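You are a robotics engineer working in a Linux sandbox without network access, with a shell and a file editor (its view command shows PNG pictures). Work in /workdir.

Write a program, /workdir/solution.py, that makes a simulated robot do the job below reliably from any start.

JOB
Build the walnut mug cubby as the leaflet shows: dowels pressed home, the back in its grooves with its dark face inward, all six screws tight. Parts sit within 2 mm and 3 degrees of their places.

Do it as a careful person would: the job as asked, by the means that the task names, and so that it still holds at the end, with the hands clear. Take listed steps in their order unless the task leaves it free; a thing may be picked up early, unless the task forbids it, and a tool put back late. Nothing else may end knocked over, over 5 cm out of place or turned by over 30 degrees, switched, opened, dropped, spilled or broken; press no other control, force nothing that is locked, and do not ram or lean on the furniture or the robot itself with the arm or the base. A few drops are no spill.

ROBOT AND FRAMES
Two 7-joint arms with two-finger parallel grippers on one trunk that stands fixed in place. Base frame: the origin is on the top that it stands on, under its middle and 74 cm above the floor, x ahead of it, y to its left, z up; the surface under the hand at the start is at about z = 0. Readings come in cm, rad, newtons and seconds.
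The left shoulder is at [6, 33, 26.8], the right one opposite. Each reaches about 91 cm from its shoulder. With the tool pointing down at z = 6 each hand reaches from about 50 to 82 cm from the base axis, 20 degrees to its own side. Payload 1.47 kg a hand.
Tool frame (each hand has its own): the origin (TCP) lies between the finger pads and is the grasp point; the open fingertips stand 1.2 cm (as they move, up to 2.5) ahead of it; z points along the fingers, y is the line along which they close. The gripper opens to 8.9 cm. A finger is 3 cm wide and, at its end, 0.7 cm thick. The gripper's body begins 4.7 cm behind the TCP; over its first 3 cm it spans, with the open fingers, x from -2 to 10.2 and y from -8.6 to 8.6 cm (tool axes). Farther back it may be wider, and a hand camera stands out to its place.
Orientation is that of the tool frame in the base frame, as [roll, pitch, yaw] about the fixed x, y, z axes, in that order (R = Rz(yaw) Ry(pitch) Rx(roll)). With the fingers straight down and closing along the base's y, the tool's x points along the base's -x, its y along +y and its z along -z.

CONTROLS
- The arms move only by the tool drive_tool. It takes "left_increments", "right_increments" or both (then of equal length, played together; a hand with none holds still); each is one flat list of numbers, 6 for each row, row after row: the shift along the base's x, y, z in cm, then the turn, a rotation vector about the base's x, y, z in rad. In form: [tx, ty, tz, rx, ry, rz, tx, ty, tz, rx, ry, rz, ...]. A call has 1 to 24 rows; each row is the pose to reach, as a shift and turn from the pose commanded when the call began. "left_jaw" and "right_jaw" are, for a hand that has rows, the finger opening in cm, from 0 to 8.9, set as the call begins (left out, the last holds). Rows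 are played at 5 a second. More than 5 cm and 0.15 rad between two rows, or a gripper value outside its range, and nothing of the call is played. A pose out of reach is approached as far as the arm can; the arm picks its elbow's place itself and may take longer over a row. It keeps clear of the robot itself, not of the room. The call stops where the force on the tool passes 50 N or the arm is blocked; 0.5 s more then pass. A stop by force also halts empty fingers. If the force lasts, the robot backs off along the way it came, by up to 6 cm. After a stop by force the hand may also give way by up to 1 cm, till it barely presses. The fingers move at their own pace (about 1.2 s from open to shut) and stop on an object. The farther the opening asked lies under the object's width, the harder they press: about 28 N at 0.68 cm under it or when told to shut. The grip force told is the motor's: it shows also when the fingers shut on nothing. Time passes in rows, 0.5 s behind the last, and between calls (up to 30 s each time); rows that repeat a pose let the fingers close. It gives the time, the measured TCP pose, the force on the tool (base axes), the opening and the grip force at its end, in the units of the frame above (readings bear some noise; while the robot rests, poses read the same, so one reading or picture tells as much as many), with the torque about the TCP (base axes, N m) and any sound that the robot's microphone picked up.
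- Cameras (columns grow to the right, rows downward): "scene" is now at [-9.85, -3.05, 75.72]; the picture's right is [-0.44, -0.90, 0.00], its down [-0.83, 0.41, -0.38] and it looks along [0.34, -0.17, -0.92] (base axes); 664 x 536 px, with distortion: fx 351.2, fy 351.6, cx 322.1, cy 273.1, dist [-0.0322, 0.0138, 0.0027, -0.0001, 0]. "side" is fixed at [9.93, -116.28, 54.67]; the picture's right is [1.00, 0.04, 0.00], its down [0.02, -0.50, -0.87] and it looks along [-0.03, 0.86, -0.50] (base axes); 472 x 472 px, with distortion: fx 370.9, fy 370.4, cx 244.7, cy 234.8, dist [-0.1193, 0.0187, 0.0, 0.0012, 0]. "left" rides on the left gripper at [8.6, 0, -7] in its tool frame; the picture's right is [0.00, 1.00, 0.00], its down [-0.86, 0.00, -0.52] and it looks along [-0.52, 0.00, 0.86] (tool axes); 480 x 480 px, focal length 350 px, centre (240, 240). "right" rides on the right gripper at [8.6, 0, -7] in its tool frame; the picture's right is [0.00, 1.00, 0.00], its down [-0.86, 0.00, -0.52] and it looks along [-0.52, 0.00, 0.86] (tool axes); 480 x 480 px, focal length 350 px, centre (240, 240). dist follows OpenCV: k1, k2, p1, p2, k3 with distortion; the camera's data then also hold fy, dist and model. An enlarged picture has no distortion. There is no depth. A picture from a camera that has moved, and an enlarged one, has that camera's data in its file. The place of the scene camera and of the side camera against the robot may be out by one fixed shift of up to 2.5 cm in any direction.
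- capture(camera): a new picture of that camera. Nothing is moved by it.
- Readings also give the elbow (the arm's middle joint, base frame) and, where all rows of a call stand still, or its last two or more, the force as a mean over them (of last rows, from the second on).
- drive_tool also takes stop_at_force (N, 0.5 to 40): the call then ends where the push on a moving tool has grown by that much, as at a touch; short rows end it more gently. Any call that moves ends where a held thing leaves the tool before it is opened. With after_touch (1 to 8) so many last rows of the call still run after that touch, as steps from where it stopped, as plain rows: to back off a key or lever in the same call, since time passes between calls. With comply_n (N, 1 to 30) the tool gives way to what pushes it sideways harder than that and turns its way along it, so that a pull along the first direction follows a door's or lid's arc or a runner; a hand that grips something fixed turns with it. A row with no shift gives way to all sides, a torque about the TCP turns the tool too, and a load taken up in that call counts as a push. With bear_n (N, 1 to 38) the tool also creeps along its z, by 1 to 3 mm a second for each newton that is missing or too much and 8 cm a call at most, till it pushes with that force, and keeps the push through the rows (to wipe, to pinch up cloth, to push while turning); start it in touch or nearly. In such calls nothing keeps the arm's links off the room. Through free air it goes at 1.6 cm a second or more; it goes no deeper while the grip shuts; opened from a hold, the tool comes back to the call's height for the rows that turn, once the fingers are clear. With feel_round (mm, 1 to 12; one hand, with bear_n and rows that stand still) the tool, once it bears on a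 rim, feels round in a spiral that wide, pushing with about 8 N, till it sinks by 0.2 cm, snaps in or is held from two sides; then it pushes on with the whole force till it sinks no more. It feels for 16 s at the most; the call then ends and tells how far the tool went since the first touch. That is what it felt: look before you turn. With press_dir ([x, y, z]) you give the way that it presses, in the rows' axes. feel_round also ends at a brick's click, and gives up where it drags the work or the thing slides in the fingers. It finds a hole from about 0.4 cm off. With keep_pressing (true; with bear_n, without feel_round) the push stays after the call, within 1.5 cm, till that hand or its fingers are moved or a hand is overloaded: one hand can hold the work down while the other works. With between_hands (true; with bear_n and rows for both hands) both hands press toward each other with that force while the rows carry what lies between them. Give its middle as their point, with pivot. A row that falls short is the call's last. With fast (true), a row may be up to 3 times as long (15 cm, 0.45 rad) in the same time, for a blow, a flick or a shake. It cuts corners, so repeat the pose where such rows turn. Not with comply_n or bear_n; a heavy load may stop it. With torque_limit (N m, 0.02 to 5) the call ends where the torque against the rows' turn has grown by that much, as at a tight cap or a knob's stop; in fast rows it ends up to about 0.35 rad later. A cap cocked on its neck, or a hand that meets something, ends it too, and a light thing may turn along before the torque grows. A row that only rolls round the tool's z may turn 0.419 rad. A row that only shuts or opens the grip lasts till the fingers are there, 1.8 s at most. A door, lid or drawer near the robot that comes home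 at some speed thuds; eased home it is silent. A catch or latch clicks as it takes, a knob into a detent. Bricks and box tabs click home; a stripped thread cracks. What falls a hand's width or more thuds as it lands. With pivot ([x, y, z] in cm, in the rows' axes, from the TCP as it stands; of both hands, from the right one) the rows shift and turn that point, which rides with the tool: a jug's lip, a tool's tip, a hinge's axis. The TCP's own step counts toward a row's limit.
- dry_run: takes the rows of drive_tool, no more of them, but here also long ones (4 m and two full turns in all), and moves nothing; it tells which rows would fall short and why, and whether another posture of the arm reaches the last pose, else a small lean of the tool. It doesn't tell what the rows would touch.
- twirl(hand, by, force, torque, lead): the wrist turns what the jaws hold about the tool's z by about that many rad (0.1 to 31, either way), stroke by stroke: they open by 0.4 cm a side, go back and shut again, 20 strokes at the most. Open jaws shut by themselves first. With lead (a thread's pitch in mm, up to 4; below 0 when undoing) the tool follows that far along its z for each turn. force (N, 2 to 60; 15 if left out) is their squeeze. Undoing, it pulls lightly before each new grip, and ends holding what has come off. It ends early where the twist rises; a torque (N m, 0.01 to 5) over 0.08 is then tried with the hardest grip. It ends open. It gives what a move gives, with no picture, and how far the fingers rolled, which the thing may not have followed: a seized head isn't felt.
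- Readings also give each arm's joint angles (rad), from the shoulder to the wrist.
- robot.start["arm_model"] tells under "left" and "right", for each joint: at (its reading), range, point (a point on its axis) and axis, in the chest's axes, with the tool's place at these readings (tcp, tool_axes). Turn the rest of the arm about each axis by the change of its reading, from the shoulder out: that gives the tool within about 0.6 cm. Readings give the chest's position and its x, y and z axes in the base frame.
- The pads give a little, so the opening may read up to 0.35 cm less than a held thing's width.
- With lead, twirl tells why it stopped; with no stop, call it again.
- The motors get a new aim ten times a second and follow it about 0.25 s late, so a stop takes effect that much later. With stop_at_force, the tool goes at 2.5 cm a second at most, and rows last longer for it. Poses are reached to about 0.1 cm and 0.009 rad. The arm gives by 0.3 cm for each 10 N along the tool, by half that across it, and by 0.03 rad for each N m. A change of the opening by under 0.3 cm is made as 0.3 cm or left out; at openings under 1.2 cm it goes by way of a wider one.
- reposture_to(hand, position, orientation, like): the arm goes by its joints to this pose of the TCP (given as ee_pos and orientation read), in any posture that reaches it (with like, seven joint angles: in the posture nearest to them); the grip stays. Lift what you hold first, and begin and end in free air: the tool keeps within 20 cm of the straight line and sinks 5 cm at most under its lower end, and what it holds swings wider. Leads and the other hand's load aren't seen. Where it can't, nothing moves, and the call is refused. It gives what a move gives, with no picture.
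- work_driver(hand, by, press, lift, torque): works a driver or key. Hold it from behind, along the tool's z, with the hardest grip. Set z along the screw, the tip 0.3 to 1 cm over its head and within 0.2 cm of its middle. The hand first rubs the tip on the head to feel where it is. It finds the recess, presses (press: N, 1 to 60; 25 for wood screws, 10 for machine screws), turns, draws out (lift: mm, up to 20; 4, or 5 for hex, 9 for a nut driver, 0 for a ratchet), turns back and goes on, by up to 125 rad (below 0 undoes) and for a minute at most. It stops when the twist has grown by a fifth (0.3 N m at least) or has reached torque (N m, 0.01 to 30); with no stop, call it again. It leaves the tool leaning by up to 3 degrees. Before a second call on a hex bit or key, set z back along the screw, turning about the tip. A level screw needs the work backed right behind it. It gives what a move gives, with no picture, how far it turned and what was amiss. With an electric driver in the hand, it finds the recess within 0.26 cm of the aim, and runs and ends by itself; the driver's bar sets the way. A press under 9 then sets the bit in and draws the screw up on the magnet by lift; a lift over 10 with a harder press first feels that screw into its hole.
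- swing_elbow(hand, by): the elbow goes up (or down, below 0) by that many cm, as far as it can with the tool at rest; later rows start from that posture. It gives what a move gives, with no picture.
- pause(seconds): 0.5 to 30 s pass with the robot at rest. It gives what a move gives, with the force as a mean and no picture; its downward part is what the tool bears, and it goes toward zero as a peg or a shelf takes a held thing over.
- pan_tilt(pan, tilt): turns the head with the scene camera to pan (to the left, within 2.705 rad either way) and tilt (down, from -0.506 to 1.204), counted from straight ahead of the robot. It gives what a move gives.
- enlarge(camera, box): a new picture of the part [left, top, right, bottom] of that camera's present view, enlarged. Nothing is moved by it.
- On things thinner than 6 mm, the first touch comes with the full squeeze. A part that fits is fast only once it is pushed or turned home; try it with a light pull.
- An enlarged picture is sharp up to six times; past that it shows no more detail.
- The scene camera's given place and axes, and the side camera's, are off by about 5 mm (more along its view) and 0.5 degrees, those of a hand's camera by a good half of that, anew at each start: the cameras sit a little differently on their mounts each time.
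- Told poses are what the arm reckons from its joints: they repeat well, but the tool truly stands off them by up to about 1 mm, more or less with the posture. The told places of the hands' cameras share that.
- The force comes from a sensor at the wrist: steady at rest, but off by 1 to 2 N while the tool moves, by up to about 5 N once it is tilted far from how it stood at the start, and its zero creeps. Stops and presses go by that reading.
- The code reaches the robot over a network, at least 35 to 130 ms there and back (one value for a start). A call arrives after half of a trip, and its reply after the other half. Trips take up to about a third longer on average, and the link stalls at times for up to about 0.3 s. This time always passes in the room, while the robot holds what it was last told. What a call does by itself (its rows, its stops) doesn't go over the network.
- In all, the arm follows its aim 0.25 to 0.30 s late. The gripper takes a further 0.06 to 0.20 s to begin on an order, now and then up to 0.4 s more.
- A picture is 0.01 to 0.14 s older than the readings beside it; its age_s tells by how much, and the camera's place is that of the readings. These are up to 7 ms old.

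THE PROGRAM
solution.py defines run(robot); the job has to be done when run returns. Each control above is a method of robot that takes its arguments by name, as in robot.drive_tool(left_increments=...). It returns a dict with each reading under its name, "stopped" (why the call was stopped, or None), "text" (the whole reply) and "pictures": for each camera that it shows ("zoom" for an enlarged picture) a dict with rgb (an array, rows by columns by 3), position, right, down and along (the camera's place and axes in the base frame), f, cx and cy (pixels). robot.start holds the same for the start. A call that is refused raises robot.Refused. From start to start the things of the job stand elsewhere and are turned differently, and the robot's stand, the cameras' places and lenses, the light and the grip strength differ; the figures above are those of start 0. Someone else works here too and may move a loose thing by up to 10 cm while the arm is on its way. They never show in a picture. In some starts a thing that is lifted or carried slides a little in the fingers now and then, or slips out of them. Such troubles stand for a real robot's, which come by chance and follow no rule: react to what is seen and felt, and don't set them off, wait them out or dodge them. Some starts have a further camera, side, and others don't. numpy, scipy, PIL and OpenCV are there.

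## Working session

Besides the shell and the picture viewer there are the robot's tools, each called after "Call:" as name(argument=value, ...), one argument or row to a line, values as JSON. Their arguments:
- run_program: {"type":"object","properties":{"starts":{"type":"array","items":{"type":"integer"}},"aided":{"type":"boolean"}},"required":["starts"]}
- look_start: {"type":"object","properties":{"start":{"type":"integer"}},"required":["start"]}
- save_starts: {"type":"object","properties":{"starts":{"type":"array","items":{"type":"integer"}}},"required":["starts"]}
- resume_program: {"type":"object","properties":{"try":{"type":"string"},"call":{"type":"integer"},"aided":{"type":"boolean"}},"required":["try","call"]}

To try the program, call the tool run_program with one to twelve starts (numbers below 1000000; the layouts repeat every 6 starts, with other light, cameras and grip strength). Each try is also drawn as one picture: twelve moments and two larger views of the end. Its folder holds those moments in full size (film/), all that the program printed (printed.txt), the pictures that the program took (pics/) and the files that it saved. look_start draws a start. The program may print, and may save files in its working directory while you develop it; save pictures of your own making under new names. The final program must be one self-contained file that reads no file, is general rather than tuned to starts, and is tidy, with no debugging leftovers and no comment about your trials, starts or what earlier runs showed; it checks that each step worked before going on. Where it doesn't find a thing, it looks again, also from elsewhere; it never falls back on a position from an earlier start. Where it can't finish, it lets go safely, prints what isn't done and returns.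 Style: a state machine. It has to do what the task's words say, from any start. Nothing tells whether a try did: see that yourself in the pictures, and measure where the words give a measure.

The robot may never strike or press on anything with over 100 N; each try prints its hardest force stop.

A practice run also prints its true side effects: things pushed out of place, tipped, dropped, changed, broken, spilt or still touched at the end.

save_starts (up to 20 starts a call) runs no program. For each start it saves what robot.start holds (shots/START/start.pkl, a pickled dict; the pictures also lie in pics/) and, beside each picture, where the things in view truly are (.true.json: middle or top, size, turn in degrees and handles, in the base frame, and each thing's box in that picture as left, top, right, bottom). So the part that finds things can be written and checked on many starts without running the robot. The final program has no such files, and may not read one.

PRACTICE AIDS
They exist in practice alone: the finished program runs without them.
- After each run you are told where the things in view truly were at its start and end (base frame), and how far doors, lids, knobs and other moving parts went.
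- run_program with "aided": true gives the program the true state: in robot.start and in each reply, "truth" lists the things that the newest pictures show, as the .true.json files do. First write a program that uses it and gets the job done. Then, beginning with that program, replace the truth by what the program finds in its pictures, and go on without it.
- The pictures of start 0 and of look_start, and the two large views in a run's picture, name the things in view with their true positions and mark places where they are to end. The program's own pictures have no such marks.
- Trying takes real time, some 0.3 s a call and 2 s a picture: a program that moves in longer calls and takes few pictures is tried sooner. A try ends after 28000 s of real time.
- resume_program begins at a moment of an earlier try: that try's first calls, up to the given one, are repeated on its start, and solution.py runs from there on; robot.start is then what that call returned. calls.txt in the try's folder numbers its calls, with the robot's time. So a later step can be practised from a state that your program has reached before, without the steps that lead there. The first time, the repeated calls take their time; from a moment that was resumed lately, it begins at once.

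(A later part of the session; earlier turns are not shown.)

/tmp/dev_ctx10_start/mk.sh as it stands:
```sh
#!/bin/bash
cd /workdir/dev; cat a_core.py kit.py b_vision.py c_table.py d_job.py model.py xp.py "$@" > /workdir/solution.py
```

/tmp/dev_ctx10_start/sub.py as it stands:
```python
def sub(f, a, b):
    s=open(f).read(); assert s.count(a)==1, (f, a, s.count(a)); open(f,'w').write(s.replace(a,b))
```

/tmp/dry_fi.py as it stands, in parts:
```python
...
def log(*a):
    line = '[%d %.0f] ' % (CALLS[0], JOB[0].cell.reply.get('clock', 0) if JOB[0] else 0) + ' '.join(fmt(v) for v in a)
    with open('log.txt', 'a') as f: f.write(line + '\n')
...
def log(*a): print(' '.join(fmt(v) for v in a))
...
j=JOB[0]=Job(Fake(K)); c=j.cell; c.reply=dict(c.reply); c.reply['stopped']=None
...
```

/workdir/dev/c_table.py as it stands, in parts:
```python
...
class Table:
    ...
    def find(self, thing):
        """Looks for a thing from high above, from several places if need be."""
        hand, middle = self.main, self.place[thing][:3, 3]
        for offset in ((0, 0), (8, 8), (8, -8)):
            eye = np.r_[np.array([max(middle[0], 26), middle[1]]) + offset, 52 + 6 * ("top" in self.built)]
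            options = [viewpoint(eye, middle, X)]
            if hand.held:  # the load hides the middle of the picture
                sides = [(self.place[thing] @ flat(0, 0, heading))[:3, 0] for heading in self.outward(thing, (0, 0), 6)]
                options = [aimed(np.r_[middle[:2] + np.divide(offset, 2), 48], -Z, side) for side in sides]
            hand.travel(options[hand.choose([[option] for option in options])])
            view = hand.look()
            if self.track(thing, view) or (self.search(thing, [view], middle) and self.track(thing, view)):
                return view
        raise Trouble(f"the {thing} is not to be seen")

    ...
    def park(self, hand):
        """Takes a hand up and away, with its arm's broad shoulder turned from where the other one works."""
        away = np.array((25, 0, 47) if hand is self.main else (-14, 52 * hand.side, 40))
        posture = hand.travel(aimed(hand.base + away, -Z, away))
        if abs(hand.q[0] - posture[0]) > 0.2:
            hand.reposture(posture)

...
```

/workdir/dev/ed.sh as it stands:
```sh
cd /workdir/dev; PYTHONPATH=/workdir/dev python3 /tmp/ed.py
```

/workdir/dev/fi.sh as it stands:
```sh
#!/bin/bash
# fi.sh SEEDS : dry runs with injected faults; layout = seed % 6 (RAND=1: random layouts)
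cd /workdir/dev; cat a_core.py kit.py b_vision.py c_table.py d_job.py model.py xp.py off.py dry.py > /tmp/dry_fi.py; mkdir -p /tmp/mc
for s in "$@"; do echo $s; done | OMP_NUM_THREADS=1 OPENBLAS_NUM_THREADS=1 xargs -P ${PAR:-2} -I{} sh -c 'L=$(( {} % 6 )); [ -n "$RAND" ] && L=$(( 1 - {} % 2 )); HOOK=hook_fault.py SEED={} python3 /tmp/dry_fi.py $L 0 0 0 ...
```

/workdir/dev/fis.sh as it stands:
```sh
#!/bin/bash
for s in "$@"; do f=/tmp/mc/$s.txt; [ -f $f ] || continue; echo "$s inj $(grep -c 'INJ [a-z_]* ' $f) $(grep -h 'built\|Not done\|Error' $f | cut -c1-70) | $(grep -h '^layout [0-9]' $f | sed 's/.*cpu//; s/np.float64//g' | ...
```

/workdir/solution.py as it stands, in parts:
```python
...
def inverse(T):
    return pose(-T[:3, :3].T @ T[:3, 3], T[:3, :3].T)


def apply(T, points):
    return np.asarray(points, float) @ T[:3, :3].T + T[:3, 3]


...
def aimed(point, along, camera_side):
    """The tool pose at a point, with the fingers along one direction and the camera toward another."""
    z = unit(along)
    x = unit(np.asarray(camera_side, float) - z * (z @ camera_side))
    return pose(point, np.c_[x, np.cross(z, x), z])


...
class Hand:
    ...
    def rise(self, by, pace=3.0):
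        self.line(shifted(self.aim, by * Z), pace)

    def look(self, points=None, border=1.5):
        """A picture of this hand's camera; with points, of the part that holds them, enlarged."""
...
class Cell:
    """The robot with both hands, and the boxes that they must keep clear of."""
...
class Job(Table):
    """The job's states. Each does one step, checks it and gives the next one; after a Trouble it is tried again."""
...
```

Call:
run_program(
  starts=[139,140,141,142,143,144,145,146,147,148,149,150],
)

```text
start 139: the program ran to its end; ended at 2128 s after 1158 calls; force stops 0; side effects: none; picture: runs/084_start139/film.png
truly, at the start (base frame, cm): cubby bottom middle [22.3, 27.4, 0.8], turned -90.0 degrees; cubby side middle [26.8, 73.3, 8.3], turned 5.0 degrees; cubby side middle [27.8, 62.3, 8.3], turned 5.0 degrees; cubby divider middle [27.3, 67.8, 7.7], turned 5.0 degrees; cubby back middle [28.3, 57.1, 10.5], turned 5.0 degrees; cubby top middle [26.2, 79.2, 8.3], turned 5.0 degrees; wooden dowel middle [8.8, -1.0, 3.0], turned -95.0 degrees; wooden dowel middle [8.1, -9.9, 3.0], turned -95.0 degrees; wooden dowel middle [7.8, -12.9, 3.0], turned -95.0 degrees; wooden dowel middle [11.6, -4.2, 3.0], turned -95.0 degrees; wooden dowel middle [11.3, -7.2, 3.0], turned -95.0 degrees; cross screwdriver middle [31.0, -5.9, 10.1], turned -90.0 degrees; electric cross screwdriver middle [30.9, -14.3, 15.9], turned -90.0 degrees; way bar (green end pushed in: it drives in; red: o middle [30.4, -14.3, 10.8], slid to 0.5 (shut -0.5, open 0.5); tool block middle [31.0, -10.0, 3.5], turned -90.0 degrees; electric cross screwdriver shaft middle [31.0, -14.3, 5.5], turned to -0.0 degrees (shut 0.0, open 360.0)
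truly, at the end (base frame, cm): cubby bottom middle [27.6, 24.7, 0.8], turned -88.0 degrees; cubby side middle [27.0, 40.9, 10.8], turned -80.0 degrees; cubby side middle [28.3, 8.5, 10.8], turned -129.0 degrees; cubby divider middle [27.0, 24.7, 10.8], turned -132.0 degrees; cubby back middle [34.2, 24.9, 10.7], turned -88.0 degrees; cubby top middle [27.7, 24.7, 20.7], turned -88.0 degrees; wooden dowel middle [30.5, 41.0, 2.0], turned -57.0 degrees; wooden dowel middle [22.9, 24.5, 2.0], turned -30.0 degrees; wooden dowel middle [31.1, 24.8, 2.0], turned -116.0 degrees; wooden dowel middle [23.5, 8.3, 2.0], turned -29.0 degrees; wooden dowel middle [31.8, 8.6, 2.0], turned -58.0 degrees
truly, parts that move: way bar (green end pushed in: it drives in; red: o slides from -5 (shut) to 5 (open) mm: 5 at the start, 5 to 5 on the way, 5 at the end; electric cross screwdriver shaft turns from 0 (shut) to 360 (open) degrees: -0 at the start, -23961.7 to 0.6 on the way, -23961.7 at the end
The cubby is built.

start 140: the program ran to its end; ended at 2355 s after 1234 calls; force stops 0; side effects: none; picture: runs/084_start140/film.png
truly, at the start (base frame, cm): cubby bottom middle [24.1, 23.9, 0.8], turned -78.0 degrees; cubby side middle [19.7, 73.4, 8.3], turned 7.0 degrees; cubby side middle [21.0, 62.5, 8.3], turned 7.0 degrees; cubby divider middle [20.3, 68.0, 7.7], turned 7.0 degrees; cubby back middle [21.6, 57.3, 10.5], turned 7.0 degrees; cubby top middle [19.0, 79.4, 8.3], turned 7.0 degrees; wooden dowel middle [4.7, -10.1, 3.0], turned -53.0 degrees; wooden dowel middle [6.5, -12.5, 3.0], turned -53.0 degrees; wood screw middle [10.1, -17.3, 2.3], turned -53.0 degrees; wooden dowel middle [11.9, -19.7, 3.0], turned -53.0 degrees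; wooden dowel middle [13.7, -22.1, 3.0], turned -53.0 degrees; wooden dowel middle [10.7, -13.1, 3.0], turned -53.0 degrees; wooden dowel middle [12.5, -15.5, 3.0], turned -53.0 degrees; cross screwdriver middle [31.0, -10.9, 10.1], turned -90.0 degrees; electric cross screwdriver middle [30.9, -19.3, 15.9], turned -90.0 degrees; board holder middle [20.3, 68.4, 2.0], turned -83.0 degrees
truly, at the end (base frame, cm): cubby bottom middle [27.4, 24.4, 0.8], turned -82.0 degrees; cubby side middle [25.2, 40.5, 10.8], turned -78.0 degrees; cubby side middle [29.6, 8.4, 10.8], turned 114.0 degrees; cubby divider middle [26.7, 24.3, 10.8], turned -175.0 degrees; cubby back middle [33.8, 25.3, 10.7], turned -82.0 degrees; cubby top middle [27.4, 24.4, 20.7], turned -82.0 degrees; wooden dowel middle [20.4, 39.8, 2.0], turned 33.0 degrees; wooden dowel middle [28.7, 40.9, 2.0], turned 39.0 degrees; wood screw middle [33.0, 8.9, 19.7], turned -32.0 degrees; wooden dowel middle [22.6, 23.8, 2.0], turned -109.0 degrees; wooden dowel middle [30.9, 24.9, 2.0], turned -114.0 degrees; wooden dowel middle [24.8, 7.7, 2.0], turned -51.0 degrees; wooden dowel middle [33.1, 8.8, 2.0], turned -53.0 degrees; leaflet middle [51.7, 23.5, 13.3], turned -81.0 degrees
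truly, parts that move: way bar (green end pushed in: it drives in; red: o slides from -5 (shut) to 5 (open) mm: 5 at the start, 5 to 5 on the way, 5 at the end; electric cross screwdriver shaft turns from 0 (shut) to 360 (open) degrees: -0 at the start, -26104 to -0 on the way, -26104 at the end
The cubby is built.

start 141: the program ran to its end; ended at 2431 s after 1330 calls; force stops 0; side effects: none; picture: runs/084_start141/film.png
truly, at the start (base frame, cm): cubby bottom middle [21.6, 31.3, 0.8], turned -94.0 degrees; cubby side middle [27.6, 71.5, 8.3], turned 9.0 degrees; cubby side middle [29.3, 60.6, 8.3], turned 9.0 degrees; cubby divider middle [28.5, 66.0, 7.7], turned 9.0 degrees; cubby back middle [30.2, 55.4, 10.5], turned 9.0 degrees; cubby top middle [26.7, 77.4, 8.3], turned 9.0 degrees; wooden dowel middle [12.5, -4.5, 3.0], turned -67.0 degrees; wooden dowel middle [13.7, -7.3, 3.0], turned -67.0 degrees; cross screwdriver middle [31.0, -5.9, 10.1], turned -90.0 degrees; electric cross screwdriver middle [30.9, -14.3, 15.9], turned -90.0 degrees; way bar (green end pushed in: it drives in; red: o middle [30.4, -14.3, 10.8], slid to 0.5 (shut -0.5, open 0.5); leaflet middle [48.5, 24.2, 13.3], turned -81.0 degrees; tool block middle [31.0, -10.0, 3.5], turned -90.0 degrees; board holder middle [28.4, 66.5, 2.0], turned -81.0 degrees; screw stand middle [12.1, 0.2, 1.6], turned -67.0 degrees
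truly, at the end (base frame, cm): cubby bottom middle [25.6, 25.3, 0.8], turned -84.0 degrees; cubby side middle [24.0, 41.4, 10.8], turned 96.0 degrees; cubby side middle [27.2, 9.2, 10.8], turned -87.0 degrees; cubby divider middle [25.0, 25.2, 10.8], turned -114.0 degrees; cubby back middle [32.1, 25.9, 10.7], turned -84.0 degrees; cubby top middle [25.6, 25.3, 20.7], turned -84.0 degrees; leaflet middle [48.5, 24.2, 13.3], turned -81.0 degrees
truly, parts that move: way bar (green end pushed in: it drives in; red: o slides from -5 (shut) to 5 (open) mm: 5 at the start, 5 to 5 on the way, 5 at the end; electric cross screwdriver shaft turns from 0 (shut) to 360 (open) degrees: -0 at the start, -24526.9 to -0 on the way, -24526.9 at the end
The cubby is built.

start 142: the program ran to its end; ended at 2199 s after 1149 calls; force stops 0; side effects: none; picture: runs/084_start142/film.png
truly, at the start (base frame, cm): cubby bottom middle [23.8, 29.5, 0.8], turned -89.0 degrees; cubby side middle [21.8, 70.6, 8.3], turned 8.0 degrees; cubby side middle [23.3, 59.7, 8.3], turned 8.0 degrees; cubby divider middle [22.5, 65.1, 7.7], turned 8.0 degrees; cubby back middle [24.0, 54.4, 10.5], turned 8.0 degrees; cubby top middle [21.0, 76.5, 8.3], turned 8.0 degrees; wooden dowel middle [11.6, 1.7, 3.0], turned -104.0 degrees; wooden dowel middle [10.8, -1.2, 3.0], turned -104.0 degrees; wooden dowel middle [8.6, -10.0, 3.0], turned -104.0 degrees; wooden dowel middle [7.8, -12.9, 3.0], turned -104.0 degrees; wooden dowel middle [13.0, -4.9, 3.0], turned -104.0 degrees; wooden dowel middle [12.2, -7.8, 3.0], turned -104.0 degrees; cross screwdriver middle [31.0, -5.9, 10.1], turned -90.0 degrees; electric cross screwdriver middle [30.9, -14.3, 15.9],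 turned -90.0 degrees; way bar (green end pushed in: it drives in; red: o middle [30.4, -14.3, 10.8], slid to 0.5 (shut -0.5, open 0.5); tool block middle [31.0, -10.0, 3.5], turned -90.0 degrees
truly, at the end (base frame, cm): cubby bottom middle [28.4, 24.4, 0.8], turned -89.0 degrees; cubby side middle [28.1, 40.6, 10.8], turned -82.0 degrees; cubby side middle [28.8, 8.2, 10.8], turned 124.0 degrees; cubby divider middle [27.8, 24.4, 10.8], turned 143.0 degrees; cubby back middle [35.0, 24.5, 10.7], turned -89.0 degrees; cubby top middle [28.4, 24.4, 20.7], turned -89.0 degrees; wooden dowel middle [23.3, 40.5, 2.0], turned -63.0 degrees; wooden dowel middle [31.6, 40.6, 2.0], turned -92.0 degrees; wooden dowel middle [23.6, 24.3, 2.0], turned -29.0 degrees; wooden dowel middle [31.9, 24.5, 2.0], turned -121.0 degrees; wooden dowel middle [24.0, 8.1, 2.0], turned -29.0 degrees; wooden dowel middle [32.3, 8.3, 2.0], turned -27.0 degrees
truly, parts that move: way bar (green end pushed in: it drives in; red: o slides from -5 (shut) to 5 (open) mm: 5 at the start, 5 to 5 on the way, 5 at the end; electric cross screwdriver shaft turns from 0 (shut) to 360 (open) degrees: -328.1 at the start, -24691.5 to -328.1 on the way, -24691.5 at the end
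The cubby is built.

start 143: the program ran to its end; ended at 2191 s after 1145 calls; force stops 0; side effects: none; picture: runs/084_start143/film.png
truly, at the start (base frame, cm): cubby bottom middle [21.4, 25.7, 0.8], turned -96.0 degrees; cubby side middle [24.2, 73.5, 8.3], turned 17.0 degrees; cubby side middle [27.4, 63.0, 8.3], turned 17.0 degrees; cubby divider middle [25.8, 68.2, 7.7], turned 17.0 degrees; cubby back middle [28.9, 57.9, 10.5], turned 17.0 degrees; cubby top middle [22.5, 79.3, 8.3], turned 17.0 degrees; wooden dowel middle [12.0, -5.9, 3.0], turned -82.0 degrees; wooden dowel middle [13.3, -14.8, 3.0], turned -82.0 degrees; wooden dowel middle [13.8, -17.8, 3.0], turned -82.0 degrees; wooden dowel middle [15.4, -8.4, 3.0], turned -82.0 degrees; wooden dowel middle [15.9, -11.4, 3.0], turned -82.0 degrees; cross screwdriver middle [31.0, -5.9, 10.1], turned -90.0 degrees; electric cross screwdriver middle [30.9, -14.3, 15.9], turned -90.0 degrees; way bar (green end pushed in: it drives in; red: o middle [30.4, -14.3, 10.8], slid to 0.5 (shut -0.5, open 0.5); board holder middle [25.6, 68.7, 2.0], turned -73.0 degrees; tool block middle [31.0, -10.0, 3.5], turned -90.0 degrees
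truly, at the end (base frame, cm): cubby bottom middle [28.5, 24.1, 0.8], turned -84.0 degrees; cubby side middle [26.8, 40.2, 10.8], turned -79.0 degrees; cubby side middle [30.1, 8.0, 10.8], turned 131.0 degrees; cubby divider middle [27.8, 24.1, 10.8], turned -175.0 degrees; cubby back middle [35.0, 24.7, 10.7], turned -84.0 degrees; cubby top middle [28.5, 24.1, 20.7], turned -84.0 degrees
truly, parts that move: way bar (green end pushed in: it drives in; red: o slides from -5 (shut) to 5 (open) mm: 5 at the start, 5 to 5 on the way, 5 at the end; electric cross screwdriver shaft turns from 0 (shut) to 360 (open) degrees: -0 at the start, -24432.7 to -0 on the way, -24432.7 at the end
The cubby is built.

start 144: the program ran to its end; ended at 2413 s after 1213 calls; force stops 1, the hardest at 50 N; side effects: none; picture: runs/084_start144/film.png
truly, at the start (base frame, cm): cubby bottom middle [20.5, -34.8, 0.8], turned -89.0 degrees; cubby side middle [26.2, 17.7, 8.3], turned 8.0 degrees; cubby side middle [27.8, 6.8, 8.3], turned 8.0 degrees; cubby divider middle [27.0, 12.2, 7.7], turned 8.0 degrees; cubby back middle [28.6, 1.6, 10.5], turned 8.0 degrees; cubby top middle [25.4, 23.6, 8.3], turned 8.0 degrees; wooden dowel middle [8.0, -61.6, 3.0], turned -119.0 degrees; wooden dowel middle [0.6, -74.7, 3.0], turned -119.0 degrees; wood screw middle [10.6, -63.1, 2.3], turned -119.0 degrees; wood screw middle [9.2, -65.7, 2.3], turned -119.0 degrees; wooden dowel middle [7.7, -68.3, 3.0], turned -119.0 degrees; electric cross screwdriver middle [30.9, -74.3, 15.9], turned -90.0 degrees; cross screwdriver middle [31.0, -65.9, 10.1], turned -90.0 degrees; way bar (green end pushed in: it drives in; red: o middle [30.4, -74.3, 10.8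], slid to 0.5 (shut -0.5, open 0.5); electric cross screwdriver shaft middle [31.0, -74.3, 5.5], turned to -0.0 degrees (shut 0.0, open 360.0); board holder middle [27.0, 12.7, 2.0], turned -82.0 degrees
truly, at the end (base frame, cm): cubby bottom middle [27.0, -23.9, 0.8], turned -92.0 degrees; cubby side middle [27.4, -7.7, 10.8], turned -97.0 degrees; cubby side middle [26.5, -40.1, 10.8], turned -126.0 degrees; cubby divider middle [26.3, -23.9, 10.8], turned 103.0 degrees; cubby back middle [33.6, -24.1, 10.7], turned -92.0 degrees; cubby top middle [27.0, -23.9, 20.7], turned -92.0 degrees; wood screw middle [22.2, -23.8, 19.7], turned 64.0 degrees; wood screw middle [21.7, -40.0, 19.7], turned -65.0 degrees; wooden dowel middle [30.5, -24.0, 2.0], turned 54.0 degrees; wood screw middle [30.0, -40.2, 19.7], turned 67.0 degrees; wood screw middle [30.5, -24.0, 19.7], turned 44.0 degrees; leaflet middle [50.6, -36.3, 13.3], turned -83.0 degrees
truly, parts that move: way bar (green end pushed in: it drives in; red: o slides from -5 (shut) to 5 (open) mm: 5 at the start, 5 to 5 on the way, 5 at the end; electric cross screwdriver shaft turns from 0 (shut) to 360 (open) degrees: -0 at the start, -24457.8 to 0.9 on the way, -24457.8 at the end
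The cubby is built.

start 145: the program ran to its end; ended at 2198 s after 1196 calls; force stops 3, the hardest at 50 N; side effects: none; picture: runs/084_start145/film.png
truly, at the start (base frame, cm): cubby bottom middle [22.3, 27.4, 0.8], turned -90.0 degrees; cubby side middle [26.8, 73.3, 8.3], turned 5.0 degrees; cubby side middle [27.8, 62.3, 8.3], turned 5.0 degrees; cubby divider middle [27.3, 67.8, 7.7], turned 5.0 degrees; cubby back middle [28.3, 57.1, 10.5], turned 5.0 degrees; cubby top middle [26.2, 79.2, 8.3], turned 5.0 degrees; wooden dowel middle [8.8, -1.0, 3.0], turned -95.0 degrees; wooden dowel middle [8.1, -9.9, 3.0], turned -95.0 degrees; wooden dowel middle [7.8, -12.9, 3.0], turned -95.0 degrees; wooden dowel middle [11.6, -4.2, 3.0], turned -95.0 degrees; wooden dowel middle [11.3, -7.2, 3.0], turned -95.0 degrees; cross screwdriver middle [31.0, -5.9, 10.1], turned -90.0 degrees; electric cross screwdriver middle [30.9, -14.3, 15.9], turned -90.0 degrees; way bar (green end pushed in: it drives in; red: o middle [30.4, -14.3, 10.8], slid to 0.5 (shut -0.5, open 0.5); leaflet middle [58.1, 22.5, 13.3], turned -99.0 degrees; electric cross screwdriver shaft middle [31.0, -14.3, 5.5], turned to -0.0 degrees (shut 0.0, open 360.0)
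truly, at the end (base frame, cm): cubby bottom middle [28.6, 23.7, 0.8], turned -89.0 degrees; cubby side middle [28.3, 39.9, 10.8], turned -82.0 degrees; cubby side middle [29.0, 7.5, 10.8], turned -146.0 degrees; cubby divider middle [28.0, 23.7, 10.8], turned -122.0 degrees; cubby back middle [35.2, 23.9, 10.7], turned -89.0 degrees; cubby top middle [28.6, 23.7, 20.7], turned -89.0 degrees; wooden dowel middle [31.8, 40.0, 2.0], turned -93.0 degrees; wooden dowel middle [23.8, 23.6, 2.0], turned -29.0 degrees; wooden dowel middle [32.1, 23.8, 2.0], turned -118.0 degrees; wooden dowel middle [24.2, 7.4, 2.0], turned -30.0 degrees; wooden dowel middle [32.5, 7.6, 2.0], turned -34.0 degrees
truly, parts that move: way bar (green end pushed in: it drives in; red: o slides from -5 (shut) to 5 (open) mm: 5 at the start, 5 to 5 on the way, 5 at the end; electric cross screwdriver shaft turns from 0 (shut) to 360 (open) degrees: -0 at the start, -23809.7 to 0.1 on the way, -23809.7 at the end
The cubby is built.

start 146: the program ran to its end; ended at 2345 s after 1190 calls; force stops 0; side effects: none; picture: runs/084_start146/film.png
truly, at the start (base frame, cm): cubby bottom middle [24.1, 23.8, 0.8], turned -78.0 degrees; cubby side middle [19.7, 73.4, 8.3], turned 7.0 degrees; cubby side middle [21.0, 62.5, 8.3], turned 7.0 degrees; cubby divider middle [20.3, 67.9, 7.7], turned 7.0 degrees; cubby back middle [21.6, 57.3, 10.5], turned 7.0 degrees; cubby top middle [19.0, 79.4, 8.3], turned 7.0 degrees; wooden dowel middle [4.7, -10.1, 3.0], turned -53.0 degrees; wooden dowel middle [6.5, -12.5, 3.0], turned -53.0 degrees; wooden dowel middle [11.9, -19.7, 3.0], turned -53.0 degrees; wooden dowel middle [13.7, -22.1, 3.0], turned -53.0 degrees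; wooden dowel middle [10.7, -13.1, 3.0], turned -53.0 degrees; wooden dowel middle [12.5, -15.5, 3.0], turned -53.0 degrees; cross screwdriver middle [31.0, -10.9, 10.1], turned -90.0 degrees; electric cross screwdriver middle [30.9, -19.3, 15.9], turned -90.0 degrees; way bar (green end pushed in: it drives in; red: o middle [30.4, -19.3, 10.8], slid to 0.5 (shut -0.5, open 0.5); leaflet middle [51.7, 23.5, 13.3], turned -81.0 degrees
truly, at the end (base frame, cm): cubby bottom middle [28.1, 24.2, 0.8], turned -83.0 degrees; cubby side middle [26.1, 40.3, 10.8], turned -77.0 degrees; cubby side middle [30.0, 8.2, 10.8], turned -103.0 degrees; cubby divider middle [27.4, 24.2, 10.8], turned -135.0 degrees; cubby back middle [34.6, 25.0, 10.7], turned -83.0 degrees; cubby top middle [28.1, 24.2, 20.7], turned -83.0 degrees; wooden dowel middle [21.3, 39.7, 2.0], turned 7.0 degrees; wooden dowel middle [29.6, 40.8, 2.0], turned 38.0 degrees; wooden dowel middle [23.3, 23.7, 2.0], turned -116.0 degrees; wooden dowel middle [31.5, 24.7, 2.0], turned -111.0 degrees; wooden dowel middle [25.3, 7.6, 2.0], turned -47.0 degrees; wooden dowel middle [33.5, 8.6, 2.0], turned -51.0 degrees; leaflet middle [51.7, 23.5, 13.3], turned -81.0 degrees
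truly, parts that move: way bar (green end pushed in: it drives in; red: o slides from -5 (shut) to 5 (open) mm: 5 at the start, 5 to 5 on the way, 5 at the end; electric cross screwdriver shaft turns from 0 (shut) to 360 (open) degrees: -0 at the start, -25859.1 to -0 on the way, -25858.9 at the end
The cubby is built.

start 147: the program ran to its end; ended at 2236 s after 1254 calls; force stops 1, the hardest at 50 N; side effects: none; picture: runs/084_start147/film.png
truly, at the start (base frame, cm): cubby bottom middle [21.6, 31.3, 0.8], turned -94.0 degrees; cubby side middle [27.6, 71.5, 8.3], turned 9.0 degrees; cubby side middle [29.3, 60.6, 8.3], turned 9.0 degrees; cubby divider middle [28.5, 66.0, 7.7], turned 9.0 degrees; cubby back middle [30.2, 55.4, 10.5], turned 9.0 degrees; cubby top middle [26.7, 77.4, 8.3], turned 9.0 degrees; cross screwdriver middle [31.0, -5.9, 10.1], turned -90.0 degrees; electric cross screwdriver middle [30.9, -14.3, 15.9], turned -90.0 degrees; leaflet middle [48.5, 24.2, 13.3], turned -81.0 degrees; way bar (green end pushed in: it drives in; red: o middle [30.4, -14.3, 10.8], slid to 0.5 (shut -0.5, open 0.5); tool block middle [31.0, -10.0, 3.5], turned -90.0 degrees; board holder middle [28.4, 66.5, 2.0], turned -81.0 degrees; screw stand middle [12.1, 0.2, 1.6], turned -67.0 degrees
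truly, at the end (base frame, cm): cubby bottom middle [26.1, 26.4, 0.8], turned -88.0 degrees; cubby side middle [25.5, 42.6, 10.8], turned -83.0 degrees; cubby side middle [26.8, 10.2, 10.8], turned 114.0 degrees; cubby divider middle [25.5, 26.4, 10.8], turned 178.0 degrees; cubby back middle [32.7, 26.7, 10.7], turned -88.0 degrees; cubby top middle [26.1, 26.4, 20.7], turned -88.0 degrees; leaflet middle [48.5, 24.2, 13.3], turned -81.0 degrees
truly, parts that move: way bar (green end pushed in: it drives in; red: o slides from -5 (shut) to 5 (open) mm: 5 at the start, 5 to 5 on the way, 5 at the end; electric cross screwdriver shaft turns from 0 (shut) to 360 (open) degrees: -0.1 at the start, -24528.2 to -0.1 on the way, -24528.2 at the end
press_dowel: the left hand was stopped: stopped in row 1 (left hand): the force on the tool passed its limit at 50 N (the readings are from after the stop); the commanded pose is now the measured one
The cubby is built.

start 148: the program ran to its end; ended at 2204 s after 1155 calls; force stops 0; side effects: none; picture: runs/084_start148/film.png
truly, at the start (base frame, cm): cubby bottom middle [23.8, 29.5, 0.8], turned -89.0 degrees; cubby side middle [21.8, 70.6, 8.3], turned 8.0 degrees; cubby side middle [23.3, 59.7, 8.3], turned 8.0 degrees; cubby divider middle [22.5, 65.1, 7.7], turned 8.0 degrees; cubby back middle [24.0, 54.4, 10.5], turned 8.0 degrees; cubby top middle [21.0, 76.5, 8.3], turned 8.0 degrees; wooden dowel middle [11.6, 1.7, 3.0], turned -104.0 degrees; wooden dowel middle [10.8, -1.2, 3.0], turned -104.0 degrees; wood screw middle [9.4, -7.1, 2.3], turned -104.0 degrees; wooden dowel middle [8.6, -10.0, 3.0], turned -104.0 degrees; wooden dowel middle [7.8, -12.9, 3.0], turned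 -104.0 degrees; wooden dowel middle [13.0, -4.9, 3.0], turned -104.0 degrees; wooden dowel middle [12.2, -7.8, 3.0], turned -104.0 degrees; wood screw middle [11.5, -10.7, 2.3], turned -104.0 degrees; wood screw middle [10.8, -13.6, 2.3], turned -104.0 degrees; cross screwdriver middle [31.0, -5.9, 10.1], turned -90.0 degrees
truly, at the end (base frame, cm): cubby bottom middle [27.8, 24.1, 0.8], turned -89.0 degrees; cubby side middle [27.6, 40.4, 10.8], turned 93.0 degrees; cubby side middle [28.1, 7.9, 10.8], turned -91.0 degrees; cubby divider middle [27.2, 24.1, 10.8], turned -102.0 degrees; cubby back middle [34.4, 24.3, 10.7], turned -89.0 degrees; cubby top middle [27.8, 24.2, 20.7], turned -89.0 degrees; wooden dowel middle [22.8, 40.3, 2.0], turned -57.0 degrees; wooden dowel middle [31.1, 40.4, 2.1], turned -92.0 degrees; wood screw middle [31.0, 40.4, 19.7], turned -22.0 degrees; wooden dowel middle [23.0, 24.1, 2.0], turned -30.0 degrees; wooden dowel middle [31.3, 24.2, 2.0], turned -123.0 degrees; wooden dowel middle [23.3, 7.9, 2.0], turned -26.0 degrees; wooden dowel middle [31.6, 8.0, 2.0], turned -59.0 degrees; wood screw middle [23.3, 7.9, 19.7], turned 14.0 degrees; wood screw middle [31.6, 8.0, 19.7], turned 50.0 degrees
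The cubby is built.

start 149: the program ran to its end; ended at 2408 s after 1150 calls; force stops 0; side effects: none; picture: runs/084_start149/film.png
truly, at the start (base frame, cm): cubby bottom middle [21.4, 25.7, 0.8], turned -96.0 degrees; cubby side middle [24.2, 73.5, 8.3], turned 17.0 degrees; cubby side middle [27.4, 63.0, 8.3], turned 17.0 degrees; cubby divider middle [25.8, 68.2, 7.7], turned 17.0 degrees; cubby back middle [28.9, 57.9, 10.5], turned 17.0 degrees; cubby top middle [22.5, 79.3, 8.3], turned 17.0 degrees; wooden dowel middle [11.6, -2.9, 3.0], turned -82.0 degrees; wooden dowel middle [12.0, -5.9, 3.0], turned -82.0 degrees; wooden dowel middle [13.3, -14.8, 3.0], turned -82.0 degrees; wooden dowel middle [13.8, -17.8, 3.0], turned -82.0 degrees; wooden dowel middle [15.4, -8.4, 3.0], turned -82.0 degrees; wooden dowel middle [15.9, -11.4, 3.0], turned -82.0 degrees; cross screwdriver middle [31.0, -5.9, 10.1], turned -90.0 degrees; electric cross screwdriver middle [30.9, -14.3, 15.9], turned -90.0 degrees; way bar (green end pushed in: it drives in; red: o middle [30.4, -14.3, 10.8], slid to 0.5 (shut -0.5, open 0.5); tool block middle [31.0, -10.0, 3.5], turned -90.0 degrees
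truly, at the end (base frame, cm): cubby bottom middle [28.0, 24.0, 0.8], turned -84.0 degrees; cubby side middle [26.2, 40.1, 10.8], turned -82.0 degrees; cubby side middle [29.8, 7.9, 10.8], turned -84.0 degrees; cubby divider middle [27.4, 23.9, 10.8], turned -87.0 degrees; cubby back middle [34.5, 24.7, 10.7], turned -84.0 degrees; cubby top middle [28.0, 23.9, 20.7], turned -84.0 degrees; wooden dowel middle [21.5, 39.6, 2.1], turned 35.0 degrees; wooden dowel middle [29.7, 40.5, 2.0], turned 5.0 degrees; wooden dowel middle [23.3, 23.5, 2.1], turned -21.0 degrees; wooden dowel middle [31.5, 24.4, 2.1], turned -24.0 degrees; wooden dowel middle [25.1, 7.4, 2.0], turned -22.0 degrees; wooden dowel middle [33.3, 8.3, 2.1], turned -51.0 degrees
truly, parts that move: way bar (green end pushed in: it drives in; red: o slides from -5 (shut) to 5 (open) mm: 5 at the start, 5 to 5 on the way, 5 at the end; electric cross screwdriver shaft turns from 0 (shut) to 360 (open) degrees: -0 at the start, -26935.1 to -0 on the way, -26935.1 at the end
The cubby is built.

start 150: the program ran to its end; ended at 2307 s after 1207 calls; force stops 0; side effects: none; picture: runs/084_start150/film.png
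truly, at the start (base frame, cm): cubby bottom middle [20.5, -34.8, 0.8], turned -89.0 degrees; cubby side middle [26.2, 17.7, 8.3], turned 8.0 degrees; cubby side middle [27.8, 6.8, 8.3], turned 8.0 degrees; cubby divider middle [27.0, 12.3, 7.7], turned 8.0 degrees; cubby back middle [28.6, 1.6, 10.5], turned 8.0 degrees; cubby top middle [25.4, 23.6, 8.3], turned 8.0 degrees; wooden dowel middle [0.6, -74.7, 3.0], turned -119.0 degrees; leaflet middle [50.6, -36.3, 13.3], turned -83.0 degrees; cross screwdriver middle [31.0, -65.9, 10.1], turned -90.0 degrees; electric cross screwdriver middle [30.9, -74.3, 15.9], turned -90.0 degrees; board holder middle [27.0, 12.7, 2.0], turned -82.0 degrees; tool block middle [31.0, -70.0, 3.5], turned -90.0 degrees
truly, at the end (base frame, cm): cubby bottom middle [26.5, -23.5, 0.8], turned -92.0 degrees; cubby side middle [27.0, -7.3, 10.8], turned 91.0 degrees; cubby side middle [25.9, -39.7, 10.8], turned -95.0 degrees; cubby divider middle [25.8, -23.5, 10.8], turned 152.0 degrees; cubby back middle [33.0, -23.8, 10.7], turned -92.0 degrees; cubby top middle [26.5, -23.5, 20.7], turned -92.0 degrees; wood screw middle [29.4, -39.8, 19.7], turned -72.0 degrees; wood screw middle [21.6, -23.3, 19.7], turned 56.0 degrees; wood screw middle [21.1, -39.5, 19.7], turned -118.0 degrees; wood screw middle [29.9, -23.7, 19.7], turned 101.0 degrees; leaflet middle [50.6, -36.3, 13.3], turned -83.0 degrees
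truly, parts that move: way bar (green end pushed in: it drives in; red: o slides from -5 (shut) to 5 (open) mm: 5 at the start, 5 to 5 on the way, 5 at the end; electric cross screwdriver shaft turns from 0 (shut) to 360 (open) degrees: 0.3 at the start, -25262 to 0.3 on the way, -25262 at the end
The cubby is built.
```

```bash
cd /workdir/runs; ls 084_start139/film; python3 - <<'EOF'
from PIL import Image
import glob
ims=[]
for s in range(139,151):
    f=sorted(glob.glob(f'084_start{s}/film/*'))
    i=Image.open(f'084_start{s}/film.png').convert('RGB').crop((130,620,570,980))
    ims.append(i)
m=Image.new('RGB',(440*4,360*3))
for k,i in enumerate(ims): m.paste(i,(k%4*440,k//4*360))
m.save('/workdir/pics/m.png')
EOF
cd ../dev; ./fis.sh 206 207 208 209 210 211 212 213 300 301 302 303 304 305 306 307 308 309
```

```text
00_0s.png
01_68s.png
02_115s.png
03_183s.png
04_294s.png
05_453s.png
06_735s.png
07_909s.png
08_1119s.png
09_1415s.png
10_1796s.png
11_2128s.png
206 inj 19 The cubby is built. |  328 {'fetch_screw': ((0.9), 'left')} | 
207 inj 26 The cubby is built. |  239 {'true_top': ((0.7), 'left')} | 
208 inj 20 The cubby is built. |  211 {} | 
209 inj 25 The cubby is built. |  205 {} | 
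210 inj 18 The cubby is built. |  269 {} | 
211 inj 13 The cubby is built. |  193 {'fetch_screw': ((0.7), 'left')} | 
212 inj 18 The cubby is built. |  137 {'fetch_screw': ((0.4), 'left')} |  1 return_driver the left hand can't reach its place None;
213 inj 31 The cubby is built. |  162 {'true_top': ((0.7), 'left')} | 
300 inj 0 TypeError: 'dict' object is not callable |  | 
301 inj 0 TypeError: 'dict' object is not callable |  | 
302 inj 0 TypeError: 'dict' object is not callable |  | 
303 inj 0 TypeError: 'dict' object is not callable |  | 
304 inj 0 TypeError: 'dict' object is not callable |  | 
305 inj 0 TypeError: 'dict' object is not callable |  | 
306 inj 0 TypeError: 'dict' object is not callable |  | 
307 inj 0 TypeError: 'dict' object is not callable |  | 
308 inj 0 TypeError: 'dict' object is not callable |  | 
309 inj 0 TypeError: 'dict' object is not callable |  | 
```

View /workdir/pics/m.png

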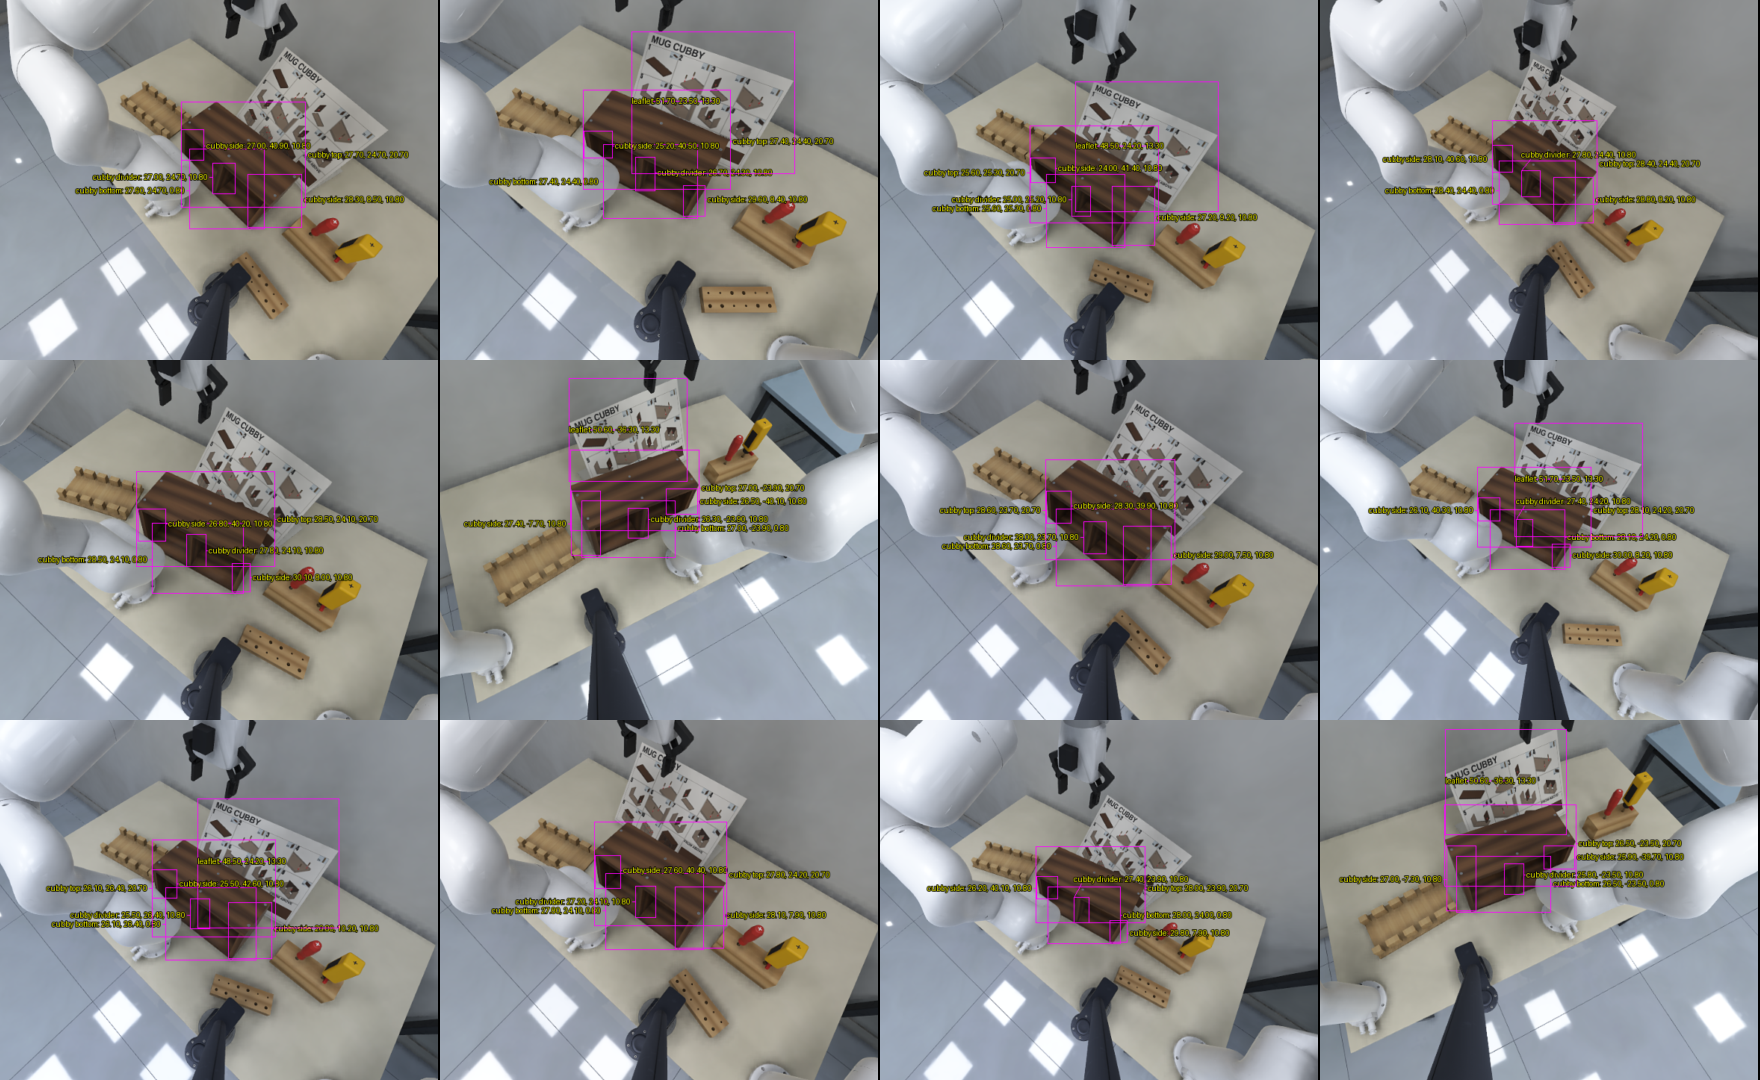

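```bash
cd /workdir/dev; grep -B6 -A4 "return_driver" /tmp/mc/212.txt | cut -c1-170 | head -50; sed -i 's/^if os.environ.get(.RAND.): exec(open(.hook_rand.py.).read())/if os.environ.get("RAND"): exec(open("hook_rand.py").read())\nP=lambda p: frng.random()<p/' hook_fault.py; head -5 hook_fault.py; python3 -c "
import json,glob
d=json.load(open(glob.glob('/workdir/shots/1/pics/*left.true.json')[0])); print(d['things'][:2])"; sed -n 1,57p xp.py
```

```text
   INJ fetch_screw top driver slide 0.756 0.0474
   pick (-1.5, -7.5) [ 0.97  0.32  0.55  1.62 -0.17  1.26  2.19] [4.6 3.6 3.3]
   INJ fetch_screw top driver slide 0.664 -0.0408
   INJ fetch_screw top no head
   top (3.5, 0, 21.500000000000004) fetch_screw: the screw isn't seen in the stand
   TROUBLE fetch_screw the screw isn't seen in the stand None
   INJ return_driver top no track block
   top (3.5, 0, 21.500000000000004) return_driver: the left hand can't reach its place
   TROUBLE return_driver the left hand can't reach its place None
   INJ return_driver top driver slide 1.72 -0.00504
   pick (1.5, -7.5) [ 1.06  0.25  0.37  1.68 -0.09  1.23 -1.05] [2.6 5.5 5.5]
   INJ return_driver top driver slide 0.915 -0.00833
The cubby is built.
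layout 2 calls 761 rows 4123 repostures 86 cpu 137 {'fetch_screw': (np.float64(0.4), 'left')}
# random slides and failed steps in the kinematic dry run
FS=int(os.environ['SEED']); frng=np.random.default_rng(1000+FS); FU=frng.uniform; P=lambda p: frng.random()<p
if os.environ.get("RAND"): exec(open("hook_rand.py").read())
P=lambda p: frng.random()<p
def say(*a): print('   INJ',STATE[0],j.part,*[fmt(v) for v in a])
[{'name': 'cubby bottom', 'centre': [22.3, 27.4, 0.8], 'size': [34.0, 15.0, 1.6], 'yaw': -90.0, 'tilt': 180, 'foot_top_z': [0.0, 1.6], 'box': [0, 0, 157, 62]}, {'name': 'cubby side', 'centre': [26.8, 73.3, 8.3], 'size': [18.3, 15.0, 1.6], 'yaw': 5.0, 'tilt': 90, 'foot_top_z': [0.8, 15.8], 'box': [452, 18, 480, 156]}]

import pickle, time, os, traceback
from PIL import Image
np.set_printoptions(precision=3, suppress=True, linewidth=200)
CALLS = [0]; LOG = []; JOB = [None]
class Rob:
    def __init__(s, r): s.r = r; s.start = dict(r.start); s.start.setdefault('arm_model', MODEL); s.Refused = r.Refused
    def __getattr__(s, n):
        def f(**k):
            try: r = getattr(s.r, n)(**k)
            except s.r.Refused as e:
                log('REFUSED', n, e); raise
            CALLS[0] += 1
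            if r.get('sound') or r.get('heard'): log('SOUND', r.get('sound'), r.get('heard'))
            if r.get('stopped') and 'changed by as' not in r['stopped']: log('STOP', n, r['stopped'][:200], r['left_wrist_force'], r['right_wrist_force'])
            return r
        return f
def fmt(v):
    if isinstance(v, np.ndarray) and v.shape == (4, 4):
        if abs(v[2, 2] - 1) < 1e-9: return '(%.2f %.2f %.2f | %.2f)' % (*v[:3, 3], np.degrees(yaw_of(v)))
        return '(%.2f %.2f %.2f | %.2f %.2f %.2f)' % (*v[:3, 3], *np.degrees(turn_vector(v[:3, :3])))
    if isinstance(v, (float, np.floating)): return '%.3g' % v
    if isinstance(v, (list, tuple)) and v and isinstance(v[0], (float, np.floating)): return str(np.array(v))
    return str(v)
def log(*a):
    line = '[%d %.0f] ' % (CALLS[0], JOB[0].cell.reply.get('clock', 0) if JOB[0] else 0) + ' '.join(fmt(v) for v in a)
    with open('log.txt', 'a') as f: f.write(line + '\n')
def say(h, tag=''):
    r = h.cell.reply; n = h.name
    log(tag, 'p', h.T[:3, 3], 'F', r[n + '_wrist_force'], 'M', r[n + '_ft_torque'], 'open', r[n + '_opening'], r[n + '_grasp_force'], {k: str(v)[:300 if k != 'stopped' else 70] for k, v in r.items() if not k.startswith(('left', 'right', 'chest', 'head', 'text', 'truth', 'pictures', 'stopped in', 'stops so', 'clock')) and v})
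def shot(c, cam, name, at=None, size=None):
    r = c.call('capture', camera=cam); p = r['pictures'][cam]
    if at is not None:
        v = np.array(at) - p['position']; d = v @ p['along']
        u, w = p['cx'] + p['f'] * (v @ p['right']) / d, p['cy'] + p['f'] * (v @ p['down']) / d; s = size * p['f'] / d / 2
        H, W = p['rgb'].shape[:2]; s = min(s, min(H, W) / 2 - 1); u = np.clip(u, s, W - s); w = np.clip(w, s, H - s)
        r = c.call('enlarge', camera=cam, box=[int(u - s), int(w - s), int(u + s), int(w + s)]); p = r['pictures']['zoom']
    Image.fromarray(p['rgb']).save(name + '.png')
    return r
def tr(r, name, near=None, d=3):
    for t in r.get('truth', []):
        if name in t['name'] and (near is None or np.linalg.norm(np.array(t['centre']) - near) < d): log('   truth', t['name'], t['centre'], t.get('yaw'), t.get('tilt'), t.get('foot_top_z'))
_look = Hand.look
def _lk(s, *a, **k):
    v = _look(s, *a, **k); os.makedirs('v', exist_ok=True); v.call = CALLS[0]
    pickle.dump(((v.picture, s.camera_error, s.table_colour, s.opening), freeze(JOB[0])), open('v/%04d.pkl' % CALLS[0], 'wb')); return v
Hand.look = _lk
_sweep = Hand.sweep
def _sw(s, goal):
    r = _sweep(s, goal)
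    if not r: log('sweep', s.name, r, 'want', goal.round(2), 'got', s.q.round(2), s.cell.reply.get('stopped'))
    return r
Hand.sweep = _sw
def freeze(j):
    d = {k: v for k, v in j.__dict__.items() if k not in ('cell', 'main', 'far', 'survey', 'pending', 'lost')}
    return pickle.dumps(dict(job=d, main=j.main.name, boxes=j.cell.boxes, calls=CALLS[0], reply={k: v for k, v in j.cell.reply.items() if k != 'pictures'},
        hands=[{k: v for k, v in h.__dict__.items() if k not in ('cell', 'arm')} for h in j.cell.hands]))
```

```bash
cd /workdir/dev; cat > /tmp/ed.py <<'EOF'
from sub import sub
sub('c_table.py', '''                options = [aimed(np.r_[middle[:2] + np.divide(offset, 2), 48], -Z, side) for side in sides]
''', '''                spot = middle[:2] + np.divide(offset, 2)
                options = [aimed((*spot, height), -Z, side) for height in (48, 42) for side in sides]
''')
EOF
./ed.sh; cat > e5.py <<'EOF'
_call5 = Cell.call
SEEN = {}
def _c5(s, name, **k):
    r = _call5(s, name, **k); j = JOB[0]
    if j and 'cubby' in j.place and name in ('capture', 'enlarge'):
        for t in r.get('truth') or []:
            if 'dowel' in t['name']:
                p = apply(inverse(j.place['cubby']), t['centre'])
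                if abs(p[0]) < 8 and abs(p[1]) < 18 and p[2] < 3.5:
                    key = (int(p[0] > 0), int(round(p[1] / 16)))
                    v = (t['centre'][2], t.get('foot_top_z'))
                    if SEEN.get(key) != v: SEEN[key] = v; log('DOWEL', key, v)
    return r
Cell.call = _c5
_pd = Job.press_dowel
def press_dowel(s):
    r = _pd(s); s.main.rise(4); s.main.look(); return r
Job.press_dowel = press_dowel
_ns = Job.next_step
def _next(s):
    r = _ns(s)
    return s.stop if s.part == 'back' else r
def stop(s):
    s.find('cubby'); s.park(s.main); print('test: stopped before the back')
Job.stop = stop
Job.next_step = _next
EOF
./mk.sh e5.py; (PAR=1 RAND=1 nice -n 19 ./fi.sh 300 301 302 303 304 305 306 307) > /dev/null 2>&1 &
```

```text
(no output)
```

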